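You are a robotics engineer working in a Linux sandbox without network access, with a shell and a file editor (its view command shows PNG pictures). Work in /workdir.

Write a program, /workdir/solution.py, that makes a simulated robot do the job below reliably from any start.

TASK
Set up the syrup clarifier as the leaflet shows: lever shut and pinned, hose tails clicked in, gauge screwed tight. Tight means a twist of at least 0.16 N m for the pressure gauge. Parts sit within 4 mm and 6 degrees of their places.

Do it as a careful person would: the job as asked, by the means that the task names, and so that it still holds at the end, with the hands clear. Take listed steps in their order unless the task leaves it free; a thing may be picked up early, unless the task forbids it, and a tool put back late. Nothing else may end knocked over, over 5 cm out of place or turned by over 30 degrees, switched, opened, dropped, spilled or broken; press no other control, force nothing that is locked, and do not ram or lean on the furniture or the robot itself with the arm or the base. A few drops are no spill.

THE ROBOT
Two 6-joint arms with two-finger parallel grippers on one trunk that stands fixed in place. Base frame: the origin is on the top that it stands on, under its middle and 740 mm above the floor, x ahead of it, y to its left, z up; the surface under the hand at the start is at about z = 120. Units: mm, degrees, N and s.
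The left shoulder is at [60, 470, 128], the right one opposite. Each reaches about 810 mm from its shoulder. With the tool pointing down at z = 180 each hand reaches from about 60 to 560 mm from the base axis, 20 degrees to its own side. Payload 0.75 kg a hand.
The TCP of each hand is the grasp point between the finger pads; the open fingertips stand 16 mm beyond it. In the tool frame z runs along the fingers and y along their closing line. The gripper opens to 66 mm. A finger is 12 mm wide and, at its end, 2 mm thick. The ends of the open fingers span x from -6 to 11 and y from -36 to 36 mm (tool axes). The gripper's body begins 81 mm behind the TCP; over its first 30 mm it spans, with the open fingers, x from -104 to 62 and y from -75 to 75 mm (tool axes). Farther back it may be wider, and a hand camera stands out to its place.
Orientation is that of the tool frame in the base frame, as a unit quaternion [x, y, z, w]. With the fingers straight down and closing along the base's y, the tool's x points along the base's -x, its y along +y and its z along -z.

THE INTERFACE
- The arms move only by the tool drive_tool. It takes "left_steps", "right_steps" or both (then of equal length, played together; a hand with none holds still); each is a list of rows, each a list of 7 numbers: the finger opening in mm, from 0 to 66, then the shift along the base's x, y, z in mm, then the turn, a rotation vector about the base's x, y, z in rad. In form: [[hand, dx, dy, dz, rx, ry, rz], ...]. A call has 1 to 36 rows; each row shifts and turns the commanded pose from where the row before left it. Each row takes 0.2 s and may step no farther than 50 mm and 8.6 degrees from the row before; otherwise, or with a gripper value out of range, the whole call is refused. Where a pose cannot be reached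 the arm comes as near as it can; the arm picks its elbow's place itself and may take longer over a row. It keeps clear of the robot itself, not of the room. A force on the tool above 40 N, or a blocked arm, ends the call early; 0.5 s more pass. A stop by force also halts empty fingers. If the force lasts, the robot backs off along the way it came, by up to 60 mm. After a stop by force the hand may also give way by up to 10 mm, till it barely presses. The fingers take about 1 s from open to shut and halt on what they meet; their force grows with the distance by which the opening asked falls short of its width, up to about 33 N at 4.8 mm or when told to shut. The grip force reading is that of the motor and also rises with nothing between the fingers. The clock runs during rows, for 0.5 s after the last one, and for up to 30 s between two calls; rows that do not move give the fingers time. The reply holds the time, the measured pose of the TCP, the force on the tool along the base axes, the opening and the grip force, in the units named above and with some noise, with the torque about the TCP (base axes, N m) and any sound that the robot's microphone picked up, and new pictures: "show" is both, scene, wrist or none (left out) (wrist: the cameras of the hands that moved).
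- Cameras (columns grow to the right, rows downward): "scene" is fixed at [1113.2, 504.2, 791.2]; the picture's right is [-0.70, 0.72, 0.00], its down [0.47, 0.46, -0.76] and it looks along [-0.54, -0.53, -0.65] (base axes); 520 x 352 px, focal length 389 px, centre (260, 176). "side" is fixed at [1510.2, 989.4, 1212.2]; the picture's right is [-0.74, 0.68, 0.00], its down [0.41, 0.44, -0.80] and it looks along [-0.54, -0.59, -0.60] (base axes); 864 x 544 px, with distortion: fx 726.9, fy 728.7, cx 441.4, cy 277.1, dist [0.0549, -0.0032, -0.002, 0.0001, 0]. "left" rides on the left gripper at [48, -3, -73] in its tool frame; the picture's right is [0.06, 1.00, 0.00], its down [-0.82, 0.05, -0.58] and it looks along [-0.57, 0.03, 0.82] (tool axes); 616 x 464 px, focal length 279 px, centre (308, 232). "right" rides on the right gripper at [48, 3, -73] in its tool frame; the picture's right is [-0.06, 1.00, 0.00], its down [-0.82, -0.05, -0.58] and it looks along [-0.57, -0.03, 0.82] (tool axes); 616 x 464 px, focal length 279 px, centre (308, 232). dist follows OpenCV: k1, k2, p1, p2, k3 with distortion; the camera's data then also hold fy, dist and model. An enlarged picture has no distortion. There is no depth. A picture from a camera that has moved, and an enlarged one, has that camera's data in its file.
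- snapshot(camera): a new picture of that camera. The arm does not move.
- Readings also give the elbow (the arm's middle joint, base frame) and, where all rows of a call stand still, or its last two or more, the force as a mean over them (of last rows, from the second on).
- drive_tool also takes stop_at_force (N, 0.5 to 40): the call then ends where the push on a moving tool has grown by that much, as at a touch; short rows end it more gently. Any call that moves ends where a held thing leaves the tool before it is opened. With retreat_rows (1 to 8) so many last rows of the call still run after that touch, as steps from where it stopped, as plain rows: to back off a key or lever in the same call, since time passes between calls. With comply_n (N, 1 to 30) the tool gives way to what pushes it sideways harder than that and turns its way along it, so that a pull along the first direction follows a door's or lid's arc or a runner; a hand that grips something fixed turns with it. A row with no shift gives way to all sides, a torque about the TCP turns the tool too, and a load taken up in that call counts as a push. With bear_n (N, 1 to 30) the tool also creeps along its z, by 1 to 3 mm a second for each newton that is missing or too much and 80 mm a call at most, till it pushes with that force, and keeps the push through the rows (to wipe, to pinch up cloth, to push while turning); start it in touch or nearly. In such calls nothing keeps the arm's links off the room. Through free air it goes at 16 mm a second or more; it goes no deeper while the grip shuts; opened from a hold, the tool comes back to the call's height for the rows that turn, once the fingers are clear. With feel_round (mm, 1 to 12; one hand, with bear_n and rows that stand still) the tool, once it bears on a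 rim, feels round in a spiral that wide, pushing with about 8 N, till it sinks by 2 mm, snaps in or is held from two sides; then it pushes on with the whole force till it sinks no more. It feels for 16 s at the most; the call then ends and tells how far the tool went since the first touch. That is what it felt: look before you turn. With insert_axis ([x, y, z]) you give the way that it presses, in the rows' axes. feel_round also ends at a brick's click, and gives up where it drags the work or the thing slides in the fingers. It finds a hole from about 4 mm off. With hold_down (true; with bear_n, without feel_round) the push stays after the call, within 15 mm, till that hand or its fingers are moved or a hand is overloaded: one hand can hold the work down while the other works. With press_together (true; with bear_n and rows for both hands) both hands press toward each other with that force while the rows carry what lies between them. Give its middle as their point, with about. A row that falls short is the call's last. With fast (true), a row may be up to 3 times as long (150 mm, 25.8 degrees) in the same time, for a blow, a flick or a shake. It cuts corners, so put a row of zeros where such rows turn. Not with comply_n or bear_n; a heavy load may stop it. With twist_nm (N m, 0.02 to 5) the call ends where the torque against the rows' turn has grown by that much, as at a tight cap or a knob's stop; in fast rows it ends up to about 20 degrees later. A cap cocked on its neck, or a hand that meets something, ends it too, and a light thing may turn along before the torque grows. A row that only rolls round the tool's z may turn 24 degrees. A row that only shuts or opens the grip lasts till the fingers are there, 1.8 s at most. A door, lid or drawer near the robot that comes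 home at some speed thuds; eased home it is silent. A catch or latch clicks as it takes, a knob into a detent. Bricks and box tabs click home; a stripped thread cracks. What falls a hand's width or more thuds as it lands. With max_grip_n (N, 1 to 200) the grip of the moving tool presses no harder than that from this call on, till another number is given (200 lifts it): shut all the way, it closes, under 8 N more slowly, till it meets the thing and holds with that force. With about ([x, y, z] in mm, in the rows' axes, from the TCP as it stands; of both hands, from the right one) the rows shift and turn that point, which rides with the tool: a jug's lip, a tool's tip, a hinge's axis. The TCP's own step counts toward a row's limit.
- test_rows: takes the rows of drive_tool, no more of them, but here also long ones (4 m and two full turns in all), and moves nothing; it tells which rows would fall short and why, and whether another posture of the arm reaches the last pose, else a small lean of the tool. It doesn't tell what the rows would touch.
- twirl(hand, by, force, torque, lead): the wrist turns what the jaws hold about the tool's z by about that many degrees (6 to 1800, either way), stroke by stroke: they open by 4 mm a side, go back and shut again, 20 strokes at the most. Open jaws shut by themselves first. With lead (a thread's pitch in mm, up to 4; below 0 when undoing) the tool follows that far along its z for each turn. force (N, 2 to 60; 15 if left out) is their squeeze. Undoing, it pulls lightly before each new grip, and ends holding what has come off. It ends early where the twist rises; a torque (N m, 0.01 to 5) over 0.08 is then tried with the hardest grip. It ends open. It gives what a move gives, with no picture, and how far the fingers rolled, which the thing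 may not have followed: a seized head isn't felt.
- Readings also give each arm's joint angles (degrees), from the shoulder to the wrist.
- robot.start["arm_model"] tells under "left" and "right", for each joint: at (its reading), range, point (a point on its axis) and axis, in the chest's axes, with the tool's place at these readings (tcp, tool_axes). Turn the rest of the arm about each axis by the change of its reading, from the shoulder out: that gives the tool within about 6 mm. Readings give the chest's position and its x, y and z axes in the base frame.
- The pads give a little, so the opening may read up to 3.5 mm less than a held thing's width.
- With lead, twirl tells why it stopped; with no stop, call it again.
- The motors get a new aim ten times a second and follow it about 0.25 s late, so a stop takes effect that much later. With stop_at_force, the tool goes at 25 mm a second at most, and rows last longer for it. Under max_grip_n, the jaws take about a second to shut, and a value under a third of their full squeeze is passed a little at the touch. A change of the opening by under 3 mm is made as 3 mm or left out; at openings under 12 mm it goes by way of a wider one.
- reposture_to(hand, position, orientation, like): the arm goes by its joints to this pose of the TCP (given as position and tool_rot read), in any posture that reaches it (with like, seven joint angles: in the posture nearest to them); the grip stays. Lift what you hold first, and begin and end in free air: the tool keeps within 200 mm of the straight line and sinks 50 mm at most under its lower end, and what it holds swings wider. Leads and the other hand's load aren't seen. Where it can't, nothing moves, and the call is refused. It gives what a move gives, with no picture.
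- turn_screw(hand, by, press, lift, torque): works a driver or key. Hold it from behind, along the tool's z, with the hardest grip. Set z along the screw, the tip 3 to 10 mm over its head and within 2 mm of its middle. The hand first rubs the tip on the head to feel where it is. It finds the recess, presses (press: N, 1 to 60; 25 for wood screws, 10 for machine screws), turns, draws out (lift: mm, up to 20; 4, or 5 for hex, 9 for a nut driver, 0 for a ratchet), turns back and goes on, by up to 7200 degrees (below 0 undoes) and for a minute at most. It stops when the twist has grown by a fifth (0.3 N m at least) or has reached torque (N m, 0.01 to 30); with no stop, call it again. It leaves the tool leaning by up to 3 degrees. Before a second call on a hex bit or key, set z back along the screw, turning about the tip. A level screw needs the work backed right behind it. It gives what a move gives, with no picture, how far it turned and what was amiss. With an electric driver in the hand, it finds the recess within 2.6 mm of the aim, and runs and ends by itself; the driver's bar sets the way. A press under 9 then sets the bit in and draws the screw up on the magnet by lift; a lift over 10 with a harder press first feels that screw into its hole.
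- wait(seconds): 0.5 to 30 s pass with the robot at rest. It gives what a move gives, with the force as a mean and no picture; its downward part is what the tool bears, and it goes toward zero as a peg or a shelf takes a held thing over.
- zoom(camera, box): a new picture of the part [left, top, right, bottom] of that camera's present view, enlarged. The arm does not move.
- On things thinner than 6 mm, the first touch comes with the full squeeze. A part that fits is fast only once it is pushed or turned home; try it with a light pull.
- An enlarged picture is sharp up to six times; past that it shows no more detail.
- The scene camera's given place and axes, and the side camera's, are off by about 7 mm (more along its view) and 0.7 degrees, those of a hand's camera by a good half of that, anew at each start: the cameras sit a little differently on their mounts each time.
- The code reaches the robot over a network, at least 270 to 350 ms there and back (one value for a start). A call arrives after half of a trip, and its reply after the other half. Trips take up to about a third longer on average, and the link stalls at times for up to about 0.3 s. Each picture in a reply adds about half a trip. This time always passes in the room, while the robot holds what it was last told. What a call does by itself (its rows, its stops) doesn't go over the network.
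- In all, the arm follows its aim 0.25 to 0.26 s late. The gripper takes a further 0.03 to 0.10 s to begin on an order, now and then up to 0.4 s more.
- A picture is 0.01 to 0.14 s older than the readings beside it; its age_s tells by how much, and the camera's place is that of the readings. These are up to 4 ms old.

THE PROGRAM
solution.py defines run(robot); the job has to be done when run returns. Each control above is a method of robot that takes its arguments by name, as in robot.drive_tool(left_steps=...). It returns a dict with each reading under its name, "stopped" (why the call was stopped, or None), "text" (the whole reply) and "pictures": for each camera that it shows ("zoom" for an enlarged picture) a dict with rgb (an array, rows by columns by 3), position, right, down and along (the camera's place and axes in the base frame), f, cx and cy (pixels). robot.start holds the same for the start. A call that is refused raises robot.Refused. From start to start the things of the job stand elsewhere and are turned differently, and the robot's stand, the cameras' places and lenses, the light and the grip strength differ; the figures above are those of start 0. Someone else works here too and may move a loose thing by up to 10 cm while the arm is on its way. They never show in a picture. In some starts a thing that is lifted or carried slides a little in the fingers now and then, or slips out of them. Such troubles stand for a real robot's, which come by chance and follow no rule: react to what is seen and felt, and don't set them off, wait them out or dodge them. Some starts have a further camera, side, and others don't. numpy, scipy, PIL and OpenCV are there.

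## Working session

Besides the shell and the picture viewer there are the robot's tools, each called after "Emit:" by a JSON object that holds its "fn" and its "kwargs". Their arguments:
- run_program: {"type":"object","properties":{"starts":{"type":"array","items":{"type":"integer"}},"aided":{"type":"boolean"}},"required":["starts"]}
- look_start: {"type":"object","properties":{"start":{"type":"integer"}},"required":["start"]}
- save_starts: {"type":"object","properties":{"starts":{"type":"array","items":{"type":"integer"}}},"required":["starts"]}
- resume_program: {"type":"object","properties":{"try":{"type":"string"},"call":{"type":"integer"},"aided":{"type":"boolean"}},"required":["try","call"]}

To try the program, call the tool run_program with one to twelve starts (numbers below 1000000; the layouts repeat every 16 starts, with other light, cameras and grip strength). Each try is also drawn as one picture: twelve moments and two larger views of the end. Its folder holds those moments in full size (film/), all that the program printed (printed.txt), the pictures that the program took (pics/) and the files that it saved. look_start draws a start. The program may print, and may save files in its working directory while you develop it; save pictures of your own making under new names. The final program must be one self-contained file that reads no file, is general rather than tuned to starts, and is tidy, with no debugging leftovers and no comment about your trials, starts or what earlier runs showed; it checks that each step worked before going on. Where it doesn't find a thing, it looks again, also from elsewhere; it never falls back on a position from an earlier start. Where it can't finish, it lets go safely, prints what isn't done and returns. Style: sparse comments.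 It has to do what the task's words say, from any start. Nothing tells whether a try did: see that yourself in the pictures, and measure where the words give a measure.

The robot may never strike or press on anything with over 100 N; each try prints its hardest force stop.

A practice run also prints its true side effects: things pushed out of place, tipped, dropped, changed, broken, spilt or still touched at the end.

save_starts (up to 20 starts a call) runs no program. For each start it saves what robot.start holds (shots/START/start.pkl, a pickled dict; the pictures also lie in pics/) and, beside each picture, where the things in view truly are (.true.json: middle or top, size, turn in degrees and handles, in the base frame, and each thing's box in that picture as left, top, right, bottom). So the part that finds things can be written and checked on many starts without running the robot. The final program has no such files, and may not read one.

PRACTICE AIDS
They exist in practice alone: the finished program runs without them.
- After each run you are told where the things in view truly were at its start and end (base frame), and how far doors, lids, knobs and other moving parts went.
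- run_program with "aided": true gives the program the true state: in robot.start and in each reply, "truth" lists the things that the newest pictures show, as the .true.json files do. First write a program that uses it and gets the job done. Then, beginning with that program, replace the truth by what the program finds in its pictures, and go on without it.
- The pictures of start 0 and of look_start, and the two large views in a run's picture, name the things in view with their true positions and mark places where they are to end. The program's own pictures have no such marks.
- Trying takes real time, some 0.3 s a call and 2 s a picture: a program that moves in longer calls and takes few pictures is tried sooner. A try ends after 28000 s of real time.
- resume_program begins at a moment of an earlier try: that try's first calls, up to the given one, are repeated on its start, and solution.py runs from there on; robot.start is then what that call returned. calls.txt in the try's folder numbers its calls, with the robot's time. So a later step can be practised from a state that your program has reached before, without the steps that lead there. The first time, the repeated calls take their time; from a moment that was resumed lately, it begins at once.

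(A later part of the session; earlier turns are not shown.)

```bash
cd /workdir; cat src/c_vision.py src/d_arms.py
```

```text
# ---------------------------------------------------------------- pictures


class View:
    """A picture with the pose of its camera."""

    def __init__(self, camera, picture):
        self.camera, self.rgb = camera, np.asarray(picture['rgb'])
        self.image = cv2.GaussianBlur(self.rgb.astype(np.float32), (0, 0), 0.7)
        self.image *= np.clip(120 / self.image.mean(), 0.8, 2.0)
        self.f, self.centre = picture['f'], np.array([picture['cx'], picture['cy']]) - 0.5
        self.size = np.array(self.rgb.shape[1::-1])
        self.given = at(*picture['position'])
        axes = np.stack([picture['right'], picture['down'], picture['along']], 1)
        self.given[:3, :3] = Rotation.from_matrix(axes).as_matrix()
        self.pose, self.hands = self.given, []

    def project(self, points):
        X = apply(inv(self.pose), points)
        return X[..., :2] / np.maximum(X[..., 2:], 1) * self.f + self.centre

    def shows(self, points, others=()):
        u = self.project(points)
        ok = ((u > 3) & (u < self.size - 4)).all(1)
        for shape, T, margin in [(*o, 0.8) for o in self.hands] + [(*o, -0.4) for o in others]:
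            if ok.any():
                U = inv(T)
                ok[ok] = ~shape.hides(apply(U, self.pose[:3, 3]), apply(U, points[ok]), margin)
        return ok

    def outline(self, shape, T, others=()):
        """The shape's edge points that this view shows, with their pixels and normals."""
        i = shape.visible(apply(inv(T), self.pose[:3, 3]))
        i = i[self.shows(apply(T, shape.points[i]), others)]
        points = apply(T, shape.points[i])
        u = self.project(points)
        t = self.project(apply(T, shape.points[i] + 0.1 * shape.along[i])) - u
        ok = norm(t) * norm(points - self.pose[:3, 3]) / self.f > 0.02
        t = t[ok] / norm(t[ok])[:, None]
        return i[ok], u[ok], np.c_[-t[:, 1], t[:, 0]]

    def edges(self, u, normal, radius):
        """For each pixel, how far along its normal the likeliest edge lies, and its weight."""
        step = 0.5 if radius < 8 else 1.0
        s = np.arange(-radius - 1, radius + 1.01, step)
        profile = 0
        for k in (-1.5, 0, 1.5):
            grid = (u[:, None] + normal[:, None] * s[:, None] + normal[:, None, ::-1] * (k, -k)).astype(np.float32)
            profile = profile + cv2.remap(self.image, grid, None, cv2.INTER_LINEAR, borderMode=cv2.BORDER_REPLICATE)
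        k = int(1 / step)
        s, g = s[k:-k], norm(profile[:, 2 * k:] - profile[:, :-2 * k]) / 3
        peak = np.zeros(g.shape, bool)
        peak[:, 1:-1] = (g[:, 1:-1] >= g[:, :-2]) & (g[:, 1:-1] > g[:, 2:])
        score = np.where(peak & (g > 10), g / (g + 25) * np.exp(-0.5 * (s / (0.6 * radius)) ** 2), 0)
        i, j = np.arange(len(u)), np.clip(score.argmax(1), 1, len(s) - 2)
        a, b, c = g[i, j - 1], g[i, j], g[i, j + 1]
        offset = s[j] + step * np.clip(0.5 * (a - c) / np.minimum(a - 2 * b + c, -1e-6), -0.5, 0.5)
        return offset, np.where(score[i, j] > 0, b / (b + 25), 0)

    def slopes(self, T, points, normal):
        """How each point moves along its normal under a small twist of the shape."""
        V = inv(self.pose) @ T
        X = apply(V, points)
        g = (np.c_[normal, -(normal * X[:, :2]).sum(1) / X[:, 2]] * self.f / X[:, 2:]) @ V[:3, :3]
        return np.c_[g, np.radians(np.cross(points, g))]

    def level(self, z, xs, ys):
        """The picture laid on the plane at height z."""
        X, Y = np.meshgrid(xs, ys, indexing='ij')
        u = self.project(np.stack([X, Y, np.full(X.shape, z)], -1)).astype(np.float32)
        return cv2.remap(self.image, u, None, cv2.INTER_LINEAR, borderMode=cv2.BORDER_REPLICATE)


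def colour_score(image, colour):
    r, g, b = np.moveaxis(image, -1, 0)
    total = r + g + b + 30
    score = {'red': lambda: ((r - np.maximum(g, b)) / total - 0.15) / 0.15,
             'blue': lambda: ((b - np.maximum(r, g)) / total - 0.08) / 0.12,
             'yellow': lambda: ((np.minimum(r, g) - b) / total - 0.1) / 0.1,
             'green': lambda: ((g - np.maximum(r, b)) / total - 0.06) / 0.08,
             'white': lambda: (image.min(-1) / (image.max(-1) + 10) - 0.7) / 0.12 * (total > 360),
             'black': lambda: (110 - image.max(-1)) / 45}[colour]()
    return np.clip(score, 0, 1).astype(np.float32)


def edge_scores(image):
    """How clearly an edge of each of twelve directions passes each pixel."""
    gx, gy = (cv2.Sobel(image, cv2.CV_32F, *d) / 4 for d in ((1, 0), (0, 1)))
    a, b, c = (gx * gx).sum(2), (gy * gy).sum(2), (gx * gy).sum(2)
    strength, angle = np.sqrt(a + b), 0.5 * np.arctan2(2 * c, a - b)
    scores = []
    for k in range(12):
        e = (strength / (strength + 25) * np.abs(np.cos(angle - k * np.pi / 12)) ** 16).astype(np.float32)
        e = cv2.GaussianBlur(cv2.dilate(e, np.ones((3, 3))), (0, 0), 1.0)
        scores.append(e - 0.7 * cv2.GaussianBlur(e, (0, 0), 6))
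    return scores


def direction_bin(nx, ny):
    return np.round(np.arctan2(ny, nx) / (np.pi / 12)).astype(int) % 12


def some(indices, count):
    return np.random.RandomState(0).permutation(indices)[:count]


def search(shape, view, region, stances, cell=2.0, count=1):
    """The likeliest poses in the region (x0, x1, y0, y1) of the table, by edges and colours."""
    eye = view.pose[:3, 3] - (np.mean(region[:2]), np.mean(region[2:]), 0)
    marks = {}
    for p in shape.pieces:
        if p.colour:
            corners = np.r_[p.low, p.high]
            marks.setdefault(p.colour, []).extend(0.5 * (corners[::1 + len(corners) // 9] + corners.mean(0)))
    pad, pitch = int(max(norm(apply(T, shape.skin)[:, :2]).max() for T in stances[:4]) / cell) + 16, 4 * cell
    xs, ys = (np.arange(a - pad * cell, b + pad * cell, cell) for a, b in (region[:2], region[2:]))
    nx, ny = len(xs) - 2 * pad, len(ys) - 2 * pad
    maps = {}

    def layer(z, kind):
        if (z, kind) not in maps:
            image = view.level(z, xs, ys)
            if isinstance(kind, str):
                maps[z, kind] = cv2.blur(colour_score(image, kind), (3, 3))
            else:
                maps.update({(z, k): e for k, e in enumerate(edge_scores(image))})
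        return maps[z, kind]

    found = []
    for T in stances:
        i = some(shape.visible(apply(inv(T), eye)), 250)
        points, along = apply(T, shape.points[i]), shape.along[i] @ T[:3, :3].T
        along = along - (points - eye) * along[:, 2:] / (points - eye)[:, 2:]
        groups = [(points, direction_bin(along[:, 0], -along[:, 1]), 3.0 / len(i))]
        groups += [(apply(T, m), [c] * len(m), 1.0 / len(m) / len(marks)) for c, m in marks.items()]
        score = np.zeros((nx, ny), np.float32)
        for points, kinds, weight in groups:
            zs = pitch * np.round(points[:, 2:] / pitch)
            cells = np.round((points + (points - eye) * (zs - points[:, 2:]) / (points - eye)[:, 2:]) / cell).astype(int)
            part = np.zeros_like(score)
            for (i, j, _), z, kind in zip(np.clip(cells + pad, 0, 2 * pad), zs[:, 0], kinds):
                part += layer(z, kind)[i:i + nx, j:j + ny]
            score += weight * part
        i, j = np.unravel_index(score.argmax(), score.shape)
        found.append((float(score[i, j]), at(xs[i + pad], ys[j + pad]) @ T))
    best = []
    for score, T in sorted(found, key=lambda f: -f[0]):
        if len(best) < count and all(norm(untwist(inv(U) @ T)) > 20 for _, U in best):
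            best.append((score, T))
    return best


def align(shape, T, view, spread, others=(), reach=40, count=3):
    """First matches in one view: outlines of poses drawn from the spread are slid over the picture."""
    i, u, normal = view.outline(shape, T, others)
    if len(i) < 12:
        return [T]
    k = some(len(i), 300)
    points, u, bins = shape.points[i[k]], u[k], direction_bin(normal[k, 0], normal[k, 1])
    maps, matches = [np.pad(e, reach + 80) for e in edge_scores(view.image)], []
    for x in np.random.RandomState(0).multivariate_normal(np.zeros(6), spread, 48) * np.linspace(0, 1, 48)[:, None] ** 0.5:
        v = view.project(apply(T @ twist(x), points))
        v = np.clip(v + (u - v).mean(0), -79, view.size + 78)
        score = sum(maps[b][y:y + 2 * reach + 1, x:x + 2 * reach + 1] for (x, y), b in zip(v.round().astype(int) + 80, bins))
        y, x = np.unravel_index(score.argmax(), score.shape)
        matches.append((score[y, x], v + (x - reach, y - reach)))
    chosen, poses, prior = [], [], np.linalg.inv(spread)
    for _, v in sorted(matches, key=lambda m: -m[0]):
        if len(chosen) < count and all(norm(v - w).mean() > 7 for w in chosen):
            chosen.append(v)
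            U = T
            for _ in range(4):
                miss = (v - view.project(apply(U, points))).T.ravel()
                J = np.concatenate([view.slopes(U, points, np.tile(e, (len(points), 1))) for e in np.eye(2)])
                U = U @ twist(np.linalg.solve(J.T @ J / len(J) + prior, J.T @ miss / len(J) - prior @ untwist(inv(T) @ U)))
            poses.append(U)
    return poses


def fit(shape, T, views, spread, others=(), radii=(8, 6, 4, 3, 2.5)):
    """Refines a pose by the edges in the views. Gives it, the information on it, and the share of edges met."""
    start, prior = T, np.linalg.inv(spread)
    for radius in radii:
        rows = []
        for view in views:
            i, u, normal = view.outline(shape, T, others)
            if len(i):
                rows.append(np.c_[view.slopes(T, shape.points[i], normal), np.stack(view.edges(u, normal, radius), 1)])
        if sum(map(len, rows)) < 12:
            return start, np.zeros((6, 6)), 0.0
        rows = np.concatenate(rows)
        J, miss, weight = rows[:, :6], rows[:, 6], rows[:, 7] / radius ** 2 * 2
        x, sofar = np.zeros(6), untwist(inv(start) @ T)
        for _ in range(5):
            w = weight / (1 + ((miss - J @ x) / (0.3 * radius)) ** 2) ** 2
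            information = J.T @ (J * w[:, None])
            x = np.linalg.solve(information + prior, J.T @ (w * miss) - prior @ sofar)
        T = T @ twist(x)
    return T, information, float(np.mean((np.abs(miss - J @ x) < 0.4 * radii[-1]) & (weight > 0)))


def best_fit(shape, starts, *arguments):
    return max((fit(shape, T, *arguments) for T in starts), key=lambda found: found[2])


def spread_of(*deviations):
    return np.diag(np.square(np.array(deviations, float)))


# ---------------------------------------------------------------- arms

SHOULDERS = {'left': np.array([60.0, 470.0, 128.0]), 'right': np.array([60.0, -470.0, 128.0])}
UPPER_ARM, CRANK, FOREARM = np.hypot(300, 60), np.degrees(np.arctan2(60, 300)), 300.0
STIFFNESS = np.array([80, 255, 227, 60, 60, 10.5])


class Trouble(Exception):
    """A step did not work."""


def upper_arm(side, q):
    return at(*SHOULDERS[side]) @ rz(q[0]) @ ry(q[1])


def forearm(side, q):
    return upper_arm(side, q) @ at(60, 0, 300) @ ry(q[2])


def forward(side, q):
    return forearm(side, q) @ at(z=FOREARM) @ rz(q[3]) @ ry(q[4]) @ rz(q[5]) @ at(z=200)


def inverse(side, T):
    w = T[:3, 3] - 200 * T[:3, 2] - SHOULDERS[side]
    bend = np.arccos(np.clip((w @ w - UPPER_ARM ** 2 - FOREARM ** 2) / (2 * UPPER_ARM * FOREARM), -1, 1))
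    lift = np.arctan2(norm(w[:2]), w[2]) - np.arctan2(FOREARM * np.sin(bend), UPPER_ARM + FOREARM * np.cos(bend))
    q = [bearing(w), np.degrees(lift) - CRANK, np.degrees(bend) + CRANK]
    M = (rz(q[0]) @ ry(q[1] + q[2])).T[:3, :3] @ T[:3, :3]
    return np.array(q + [bearing(M[:2, 2]), tilt_of(M), bearing((-M[2, 0], M[2, 1]))])


def strain(side, T):
    """Zero for an easy posture, one at the limit of what the arm should do."""
    q = inverse(side, T)
    reach = norm(T[:3, 3] - 200 * T[:3, 2] - SHOULDERS[side])
    spans = [(reach, 545, 592), (-reach, -280, -200), (q[1], 50, 65), (abs(q[3]), 80, 150),
             (q[4], 100, 120), (-q[4], -30, -14), (abs(q[5]), 140, 168)]
    return max(0, *((value - easy) / (limit - easy) for value, easy, limit in spans))


class Calibration:
    """A Kalman filter over the joints' offsets, the cameras' mounts and the places of the large things."""
    PARTS = {'left': slice(0, 6), 'left camera': slice(6, 12), 'right': slice(12, 18), 'right camera': slice(18, 24),
             'scene camera': slice(24, 30), 'press': slice(30, 33), 'rack': slice(33, 36), 'tray': slice(36, 39)}

    def __init__(self, start):
        arm = [1.2, 0.6, 0.7, 2, 2, 2.5] + [4, 4, 5, 0.45, 0.45, 0.45]
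        self.x, self.P = np.zeros(39), spread_of(*arm, *arm, 8, 8, 14, 0.8, 0.8, 0.8, *[1] * 9)
        self.mounts = {s: inv(read_pose(start, s)) @ View(s, start['pictures'][s]).given for s in SHOULDERS}

    def __getitem__(self, name):
        return self.x[self.PARTS[name]]

    def tool(self, view, x):
        q = inverse(view.camera, view.given @ inv(self.mounts[view.camera]))
        return forward(view.camera, q + x[self.PARTS[view.camera]])

    def camera(self, view, x):
        base = self.tool(view, x) @ self.mounts[view.camera] if view.camera in SHOULDERS else view.given
        return base @ twist(x[self.PARTS[view.camera + ' camera']])

    def seen(self, view, name, x):
        return inv(self.camera(view, x)) @ (self.tool(view, x) if name == 'fingers' else flat(*x[self.PARTS[name]]))

    def loosen(self, name, mm, degrees, place=None):
        k = self.PARTS[name]
        self.P[k, k] += spread_of(mm, mm, degrees)
        if place is not None:
            self.x[k] = place[0, 3], place[1, 3], yaw_of(place)

    def slopes(self, view, name):
        back = inv(self.seen(view, name, self.x))
        return np.array([untwist(back @ self.seen(view, name, self.x + e)) for e in np.eye(39) * 0.01]).T / 0.01

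    def spread(self, view, name):
        J = self.slopes(view, name)
        return J @ self.P @ J.T + spread_of(0.5, 0.5, 0.5, 0.15, 0.15, 0.15)

    def update(self, view, name, seen, information):
        """Takes in a pose seen from a camera; a large surprise means that the thing was moved."""
        noise = np.linalg.inv(information + 1e-4 * np.eye(6)) + spread_of(0.45, 0.45, 0.45, 0.13, 0.13, 0.1)
        J, miss = self.slopes(view, name), untwist(inv(self.seen(view, name, self.x)) @ seen)
        surprise = lambda: miss @ np.linalg.solve(J @ self.P @ J.T + noise, miss)
        if surprise() > 25 and name != 'fingers':
            self.loosen(name, 3, 1)
        if surprise() > 60:
            return False
        start = self.x
        for _ in range(2):
            J, miss = self.slopes(view, name), untwist(inv(self.seen(view, name, self.x)) @ seen)
            gain = self.P @ J.T @ np.linalg.inv(J @ self.P @ J.T + noise)
            self.x = start + gain @ (miss + J @ (self.x - start))
        rest = np.eye(39) - gain @ J
        self.P = rest @ self.P @ rest.T + gain @ noise @ gain.T
        return True


def read_pose(readings, side):
    T = at(*readings[side + '_position'])
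    T[:3, :3] = Rotation.from_quat(readings[side + '_tool_rot']).as_matrix()
    return T


class Arm:
    """One arm, in true poses: it allows for the joints' offsets, play and sag."""

    def __init__(self, cell, side):
        self.cell, self.side = cell, side
        self.command, self.opening, self.load, self.held = at(), 66.0, None, 0.0
        self.halt()

    @property
    def joints(self):
        return inverse(self.side, read_pose(self.cell.readings, self.side)) + self.cell.calibration[self.side]

    @property
    def pose(self):
        return forward(self.side, self.joints)

    @property
    def width(self):
        return self.cell.readings[self.side + '_width']

    @property
    def force(self):
        return np.array(self.cell.readings[self.side + '_ft_force'])

    def radial(self, point):
        return bearing(np.asarray(point)[:2] - SHOULDERS[self.side][:2])

    def step(self, q):
        self.play = np.clip(self.play + (q - self.aim) / 0.15, -1, 1)
        self.aim = q
        out = norm((apply(forward(self.side, q), (0, 0, -110)) - SHOULDERS[self.side])[:2]) / 600
        play = np.array([0.12, 0.2 + 0.6 * out, 0.3, 0.2, 0.2, 0.2])
        sag = np.array([0, 1.5 * out - 0.15, 0.45, 0, 0, 0])
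        T = forward(self.side, q - self.cell.calibration[self.side] + play * self.play - sag + self.trim)
        step = np.r_[T[:3, 3] - self.command[:3, 3], np.radians(untwist(T @ inv(self.command))[3:])]
        self.command = T
        return step

    def lead(self, force, point=(0, 0, 10)):
        """How far the command has to lie beyond the joints for that point of the tool to push with this force."""
        here = apply(forward(self.side, self.aim), point)
        torque = [(apply(forward(self.side, self.aim + e), point) - here) @ force for e in np.eye(6) * 0.01]
        return np.clip(np.degrees(np.array(torque) / np.radians(0.01) / 1000 / STIFFNESS), -5, 5)

    def halt(self):
        self.aim, self.play, self.trim, self.adrift = self.joints, np.zeros(6), np.zeros(6), True
        self.step(self.aim)

    def anchor(self):
        """Rows are relative and a stop shifts their base; in free air this makes the command known again."""
        self.cell.call('reposture_to', hand=self.side, position=self.command[:3, 3].tolist(),
                       orientation=Rotation.from_matrix(self.command[:3, :3]).as_quat().tolist())
        self.adrift = False

    def line(self, T, step=10.0, start=None):
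        start = forward(self.side, self.aim) if start is None else start
        x = untwist(inv(start) @ T)
        n = int(max(norm(x[:3]), norm(x[3:]) * 5) / step) + 1
        return [inverse(self.side, start @ twist(x * (i + 1) / n)) for i in range(n)]

    def sweep(self, corners, step=28.0):
        """Joint waypoints through the corners, slower at both ends."""
        fine = np.concatenate([np.linspace(a, b, 16)[1:] for a, b in zip(corners, corners[1:])])
        fine = np.r_[corners[:1], fine]
        poses = [forward(self.side, q) for q in fine]
        steps = [untwist(inv(a) @ b) for a, b in zip(poses, poses[1:])]
        way = np.r_[0, np.cumsum([max(norm(x[:3]), norm(x[3:]) * 4.5) + 1e-6 for x in steps])]
        weights = np.ones(int(way[-1] / step) + 2)
        weights[[0, -1]] = 0.5
        marks = np.cumsum(weights) / weights.sum() * way[-1]
        return list(np.stack([np.interp(marks, way, fine[:, j]) for j in range(6)], 1))

    def move(self, T, step=10.0, **options):
        return self.cell.drive({self: self.line(T, step)}, **options)

    def settle(self, T, point=(0, 0, 10), within=0.8, tries=4):
        """Trims the command till the given point of the tool lies where the pose T puts it."""
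        goal = inverse(self.side, T)
        for _ in range(tries):
            miss = goal - self.joints
            if norm(apply(T, point) - apply(self.pose, point)) < within and np.abs(miss).max() < 1.0:
                break
            way = np.where(np.abs(miss) > (0.04, 0.15, 0.15, 0.15, 0.15, 0.15), np.sign(miss), self.play)
            self.trim += np.clip(0.8 * miss, -3, 3)
            self.aim, self.play = goal, way
            self.cell.drive({self: [goal]})
        return norm(apply(T, point) - apply(self.pose, point))

    def grip(self, opening, **options):
        self.cell.grip({self: opening}, **options)
        return self.width
```

```bash
cd /workdir; cat src/e_cell.py
```

```text
# ---------------------------------------------------------------- the robot and what it knows of the table

REGIONS = {'press': (340, 720, -240, 200), 'rack': (340, 720, -540, -140), 'tray': (320, 740, 140, 540)}
UPRIGHT = [rz(yaw) for yaw in range(0, 360, 4)]
PARKED = {'left': at(300, 480, 290) @ leaning(0, 5), 'right': at(300, -450, 290) @ leaning(0, 5)}


class Cell:
    def __init__(self, robot):
        self.robot, self.readings = robot, dict(robot.start)
        self.calibration = Calibration(robot.start)
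        self.scene = View('scene', robot.start['pictures']['scene'])
        self.left, self.right = Arm(self, 'left'), Arm(self, 'right')
        self.shapes, self.sounds = {}, []
        # Each part: its shape, what carries it (None for the table) and its pose there.
        self.parts = {'press': (PRESS, 'press', at()), 'rack': (RACK, 'rack', at()), 'tray': (TRAY, 'tray', at()),
                      'lever': (LEVER, 'press', at(*PIVOT) @ rz(LEVER_OPEN)), 'gauge': (GAUGE, 'tray', TRAY_SEATS['gauge'])}
        self.parts.update({c: (TAILS[c], 'tray', TRAY_SEATS[c]) for c in SOCKETS}, pan=(PAN, 'lost', at()), pin=(PIN, 'lost', at()))
        self.parts.update({f'{kind} {i}': (PLATES[kind], 'rack', rack_slot(i)) for i, kind in enumerate(RACKED)})

    def call(self, tool, **arguments):
        reply = getattr(self.robot, tool)(**arguments)
        self.readings.update(reply)
        if reply.get('heard'):
            self.sounds.append(reply['heard'])
        for arm in (self.left, self.right):
            if reply.get('stopped'):
                arm.halt()
            if arm.load and arm.width < max(arm.held - 3.5, 0.5 * arm.held - 0.4):
                name, arm.load = arm.load, None
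                self.put(name, 'lost')
                raise Trouble(f'the {name} has slipped out of the fingers')
        return reply

    def drive(self, ways, **options):
        """Plays joint waypoints for one arm or both. Gives why it was stopped, if it was."""
        rows = []
        for i in range(max(map(len, ways.values()))):
            steps = np.array([arm.step(way[min(i, len(way) - 1)]) for arm, way in ways.items()])
            parts = int(max(norm(steps[:, :3]).max() / 45, norm(steps[:, 3:]).max() / 0.14)) + 1
            rows += [steps / parts] * parts
        for first in range(0, len(rows), 36):
            steps = {arm.side + '_steps': [[arm.opening, *row[k].tolist()] for row in rows[first:first + 36]] for k, arm in enumerate(ways)}
            stopped = self.call('drive_tool', **steps, **options)['stopped']
            if stopped:
                return stopped
        return None

    def grip(self, openings, **options):
        for arm, opening in openings.items():
            arm.opening = float(opening)
        self.call('drive_tool', **{arm.side + '_steps': [[arm.opening, 0, 0, 0, 0, 0, 0]] * 2 for arm in openings}, **options)

    def relax(self, *arms):
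        """Takes the command back to where the arms are, so that they press on nothing."""
        ways = {arm: np.linspace(arm.aim + arm.trim, arm.joints, 4)[1:] for arm in arms}
        for arm in arms:
            arm.trim = np.zeros(6)
        self.drive(ways)

    def frame(self, name):
        if name in SHOULDERS:
            return getattr(self, name).pose
        return at() if name in (None, 'lost') else flat(*self.calibration[name])

    def where(self, name):
        _, carrier, T = self.parts[name]
        return self.frame(carrier) @ T

    def put(self, name, carrier, T=None):
        T = self.where(name) if T is None else T
        self.parts[name] = (self.parts[name][0], carrier, inv(self.frame(carrier)) @ T)

    def hand(self, width):
        key = 2 * round(width / 2)
        if key not in self.shapes:
            self.shapes[key] = hand_shape(key)
        return self.shapes[key]

    def whole(self, carrier):
        """One shape for a large thing with all that it carries."""
        on = [(shape, T) for shape, c, T in self.parts.values() if c == carrier]
        key = (carrier, b''.join(T.tobytes() for _, T in on))
        if key not in self.shapes:
            self.shapes[key] = Shape([p for shape, T in on for p in moved(T, shape.pieces)])
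        return self.shapes[key]

    def things(self, *but):
        return [(shape, self.where(name)) for name, (shape, carrier, _) in self.parts.items()
                if name not in but and carrier not in (*but, 'lost')]

    def obstacles(self, arm, *but):
        other = self.right if arm is self.left else self.left
        return self.things(arm.side, *but) + [(self.hand(other.width), other.pose)]

    def room(self, arm, T, obstacles, width=None, limit=25.0):
        gap = clearance(self.hand(arm.opening if width is None else width), T, obstacles, limit)
        for shape, carrier, U in self.parts.values():
            if carrier == arm.side:
                gap = clearance(shape, T @ U, obstacles, gap)
        q = inverse(arm.side, T)
        gap = clearance(UPPER_ARM_SHAPE, upper_arm(arm.side, q), obstacles, gap)
        return clearance(FOREARM_SHAPE, forearm(arm.side, q), obstacles, gap)

    # -------- moving

    def travel(self, arm, T, opening=None):
        """Goes to the pose by the lowest way that keeps clear of everything."""
        obstacles, start, goal = self.obstacles(arm), arm.aim, inverse(arm.side, T)
        arm.opening = arm.opening if opening is None else float(opening)
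        up = np.array([0, -1.0, 0, 0, 0, 0])
        ends = [self.room(arm, forward(arm.side, q), obstacles, limit=40) for q in (start, goal)]
        best = (-np.inf, None)
        for a, b in sorted(itertools.product((0, 6, 13, 22), repeat=2), key=sum):
            way = arm.sweep([start] + [q + k * up for q, k in ((start, a), (goal, b)) if k] + [goal])
            spare = np.inf
            for i, q in enumerate(way):
                wanted = min(30, ends[0] + 4 * i - 1, ends[1] + 4 * (len(way) - 2 - i) - 1)
                spare = min(spare, self.room(arm, forward(arm.side, q), obstacles, limit=30) - wanted)
                if spare < best[0]:
                    break
            if spare > best[0]:
                best = spare, way
            if spare >= 0:
                break
        arm.trim = np.zeros(6)
        stopped = self.drive({arm: best[1]})
        if stopped:
            raise Trouble(f'the {arm.side} arm was stopped on its way: {stopped}')
        trace('   travel', arm.side, arm.adrift, arm.pose[:3, 3] - T[:3, 3])
        if arm.adrift or norm(arm.pose[:3, 3] - T[:3, 3]) > 8:
            arm.anchor()
            trace('   anchored', arm.pose[:3, 3] - T[:3, 3])

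    def park(self, arm):
        if norm(untwist(inv(arm.pose) @ PARKED[arm.side])) > 40:
            self.travel(arm, PARKED[arm.side])

    # -------- looking

    def picture(self, camera, target=None, radius=None):
        """A new view, enlarged to a ball of that radius round the target if one is given."""
        arm = getattr(self, camera) if camera in SHOULDERS else None
        zoom = 1
        if target is not None:
            view = self.scene if arm is None else View(camera, self.robot.start['pictures'][camera])
            view.pose = self.calibration.camera(view, self.calibration.x) if arm is None else self.eye(arm, arm.pose)
            zoom = min(6.0, view.size[1] * norm(target - view.pose[:3, 3]) / view.f / (2 * radius))
        if zoom > 1.2:
            half = view.size / zoom / 2
            u = np.clip(view.project(target), half, view.size - half)
            view = View(camera, self.call('zoom', camera=camera, box=np.r_[u - half, u + half].tolist())['pictures']['zoom'])
        else:
            view = View(camera, self.call('snapshot', camera=camera)['pictures'][camera])
        view.pose = self.calibration.camera(view, self.calibration.x)
        view.hands = [(self.hand(a.width), a.pose) for a in (self.left, self.right) if a is not arm]
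        if arm:
            view.hands.append((Shape(self.hand(arm.width).pieces[5:], 20), self.calibration.tool(view, self.calibration.x)))
        return view

    def eye(self, arm, T):
        return T @ self.calibration.mounts[arm.side] @ twist(self.calibration[arm.side + ' camera'])

    def replace(self, view):
        """Brings a view's pose up to date with the calibration."""
        view.pose = self.calibration.camera(view, self.calibration.x)
        if view.camera in SHOULDERS:
            view.hands[-1] = (view.hands[-1][0], self.calibration.tool(view, self.calibration.x))
        return view

    def observe(self, view, name):
        """Finds a large thing near its known place, and learns from that. Gives whether it was there."""
        shape, T, others = self.whole(name), self.frame(name), self.things(name)
        spread = 4 * self.calibration.spread(self.replace(view), name)
        doubt = np.sqrt(spread.diagonal()[:3].max()) * view.f / norm(T[:3, 3] - view.pose[:3, 3])
        for wide in (True,) if doubt > 6 else (False, True):
            wider = spread + spread_of(4, 4, 0, 0, 0, 1.5) * wide
            starts = align(shape, T, view, wider, others, int(np.clip(2 * doubt, 28, 75))) if wide else [T]
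            U, information, share = best_fit(shape, starts, [view], wider, others)
            U, information, share = fit(shape, U, [view], wider, others) if wide else (U, information, share)
            trace('observe', name, view.camera, wide, doubt, share, untwist(inv(T) @ U))
            if share > (0.55 if wide else 0.6) and self.calibration.update(view, name, inv(view.pose) @ U, information):
                self.replace(view)
                return True
        return False

    def find(self, name):
        """Looks for a large thing all over its part of the table."""
        x0, x1, y0, y1 = REGIONS[name]
        view = self.picture('scene', np.array([(x0 + x1) / 2, (y0 + y1) / 2, 60]), 250)
        for score, T in search(self.whole(name), view, REGIONS[name], UPRIGHT, count=2):
            self.calibration.loosen(name, 6, 3, T)
            trace('find', name, score, self.calibration[name])
            if self.observe(view, name):
                return True
        return False

    def look(self, camera, name):
        """Checks on a large thing that was touched, or may have been moved."""
        view = self.picture(camera)
        for _ in range(3):
            before = self.calibration[name].copy()
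            self.calibration.loosen(name, 2, 1)
            if not self.observe(view, name):
                self.relocate(name)
            elif norm((self.calibration[name] - before) * (1, 1, 2)) < 1.5:
                break
        return view

    def relocate(self, name):
        """Finds a large thing again that may have moved."""
        self.calibration.loosen(name, 4, 2)
        middle = apply(self.frame(name), self.whole(name).middle)
        if not (self.observe(self.picture('scene', middle, 190), name) or self.find(name)):
            raise Trouble(f'the {name} is not to be seen')

    def outlooks(self, arm, target, distance, tilts=(10, 25, 40, 55), turns=(-40, -20, 0, 20, 40), rolls=(0, 70, -70, 150, -150),
                 above=13):
        """Tool poses from which the hand's camera has the target so many degrees above its middle."""
        for tilt, aside, roll in itertools.product(tilts, turns, rolls):
            T = leaning(arm.radial(target) + aside, tilt, roll)
            T = at(*(target - apply(self.eye(arm, T), rx(above)[:3, 2] * distance))) @ T
            if strain(arm.side, T) < 1:
                yield T

    def watch(self, arm, points, distance, direction, avoid=(), gap=25, above=16, unlike=()):
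        """Brings the hand's camera to where it sees the points, as nearly along the direction as it can, unlike earlier views."""
        points, direction = np.array(points, float), np.array(direction, float) / norm(direction)
        target, obstacles = points.mean(0), self.obstacles(arm) + list(avoid)
        poses = list(self.outlooks(arm, target, distance, range(-10, 61, 10), range(-75, 76, 15), (0, 50, -50), above))

        def merit(T):
            eye = self.eye(arm, T)[:3, 3]
            alike = sum(max(0, 0.55 - norm(eye - view.pose[:3, 3]) / distance) for view in unlike)
            return (target - eye) @ direction / distance - 4 * alike - 0.1 * strain(arm.side, T) - 0.0003 * abs(inverse(arm.side, T)[5])

        def hidden(T):
            eye = self.eye(arm, T)[:3, 3]
            return np.mean(np.any([s.hides(apply(inv(U), eye), apply(inv(U), points), 0) for s, U in obstacles], 0))

        fair = (T for T in sorted(poses, key=merit, reverse=True) if self.room(arm, T, obstacles, limit=gap) >= gap)
        options = list(itertools.islice(fair, 12))
        if not options:
            raise Trouble(f'the {arm.side} hand finds no place to look from')
        self.travel(arm, max(options, key=lambda T: merit(T) - hidden(T)), None if arm.load else 66)

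    def refit(self, name, views, spread, wide=False, radii=(8, 6, 4, 3, 2.5)):
        """Finds a part near its known pose. Gives the share of its edges that were met."""
        shape, T, others = self.parts[name][0], self.where(name), self.things(name)
        starts = [T] + (align(shape, T, views[0], spread, others) if wide else [])
        U, _, share = best_fit(shape, starts, views, spread, others, radii)
        trace('refit', name, share, untwist(inv(T) @ U))
        if share > 0.4:
            self.put(name, self.parts[name][1], U)
        return share

    def study(self, arm, name, target, count, taken):
        """Looks at a large thing from postures unlike those taken so far."""
        obstacles = self.obstacles(arm)
        poses = [T for T in self.outlooks(arm, target, 250) if self.room(arm, T, obstacles, limit=50) >= 45]
        views = []
        for _ in range(count):
            if not poses:
                break
            novelty = lambda T: min(norm((inverse(arm.side, T) - q) * (2, 2, 1, 1, 1, 0.4)) for q in taken)
            first = lambda T: -abs(inverse(arm.side, T)[5]) - 30 * strain(arm.side, T)
            T = max(poses, key=novelty if taken else first)
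            taken.append(inverse(arm.side, T))
            self.travel(arm, T)
            view = self.picture(arm.side)
            if self.observe(view, name):
                views.append(view)
        return views

    def find_fingers(self, arm):
        view = self.picture(arm.side)
        view.hands = []
        shape, T = finger_ends(arm.width), self.calibration.tool(view, self.calibration.x)
        spread = self.calibration.spread(view, 'fingers')
        T, information, share = best_fit(shape, align(shape, T, view, spread, (), 55), [view], spread)
        trace('fingers', share, untwist(inv(arm.pose) @ T))
        return share > 0.4 and self.calibration.update(view, 'fingers', inv(view.pose) @ T, information * 0.1)

    def survey(self):
        for arm in (self.left, self.right):
            high = at(z=max(0, 330 - arm.pose[2, 3])) @ arm.pose
            self.drive({arm: arm.sweep([arm.aim, inverse(arm.side, high), inverse(arm.side, PARKED[arm.side])])})
            arm.anchor()
            self.find_fingers(arm)
        for name in REGIONS:
            if not self.find(name):
                raise Trouble(f'the {name} is not to be seen')
        view = self.picture('scene', np.array([260, 20, 110.0]), 360)
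        stances = [rz(yaw) for yaw in range(50, 132, 2)]
        self.parts['leaflet'] = (LEAFLET, None, search(LEAFLET, view, (120, 360, -220, 240), stances, cell=3)[0][1])
        for arm, name, middle in ((self.right, 'rack', (0, 0, 90)), (self.left, 'tray', (-40, 0, 20))):
            taken = []
            self.study(arm, name, apply(self.frame(name), middle), 4, taken)
            self.study(arm, 'press', apply(self.frame('press'), (24, -12, 90)), 3, taken)
            self.park(arm)
        spread, others = spread_of(15, 15, 1, 0.3, 0.3, 2), self.things('leaflet')
        T, _, share = best_fit(LEAFLET, align(LEAFLET, self.where('leaflet'), self.replace(view), spread, others), [view], spread, others)
        trace('leaflet', share, untwist(T))
        self.put('leaflet', None, T)
```

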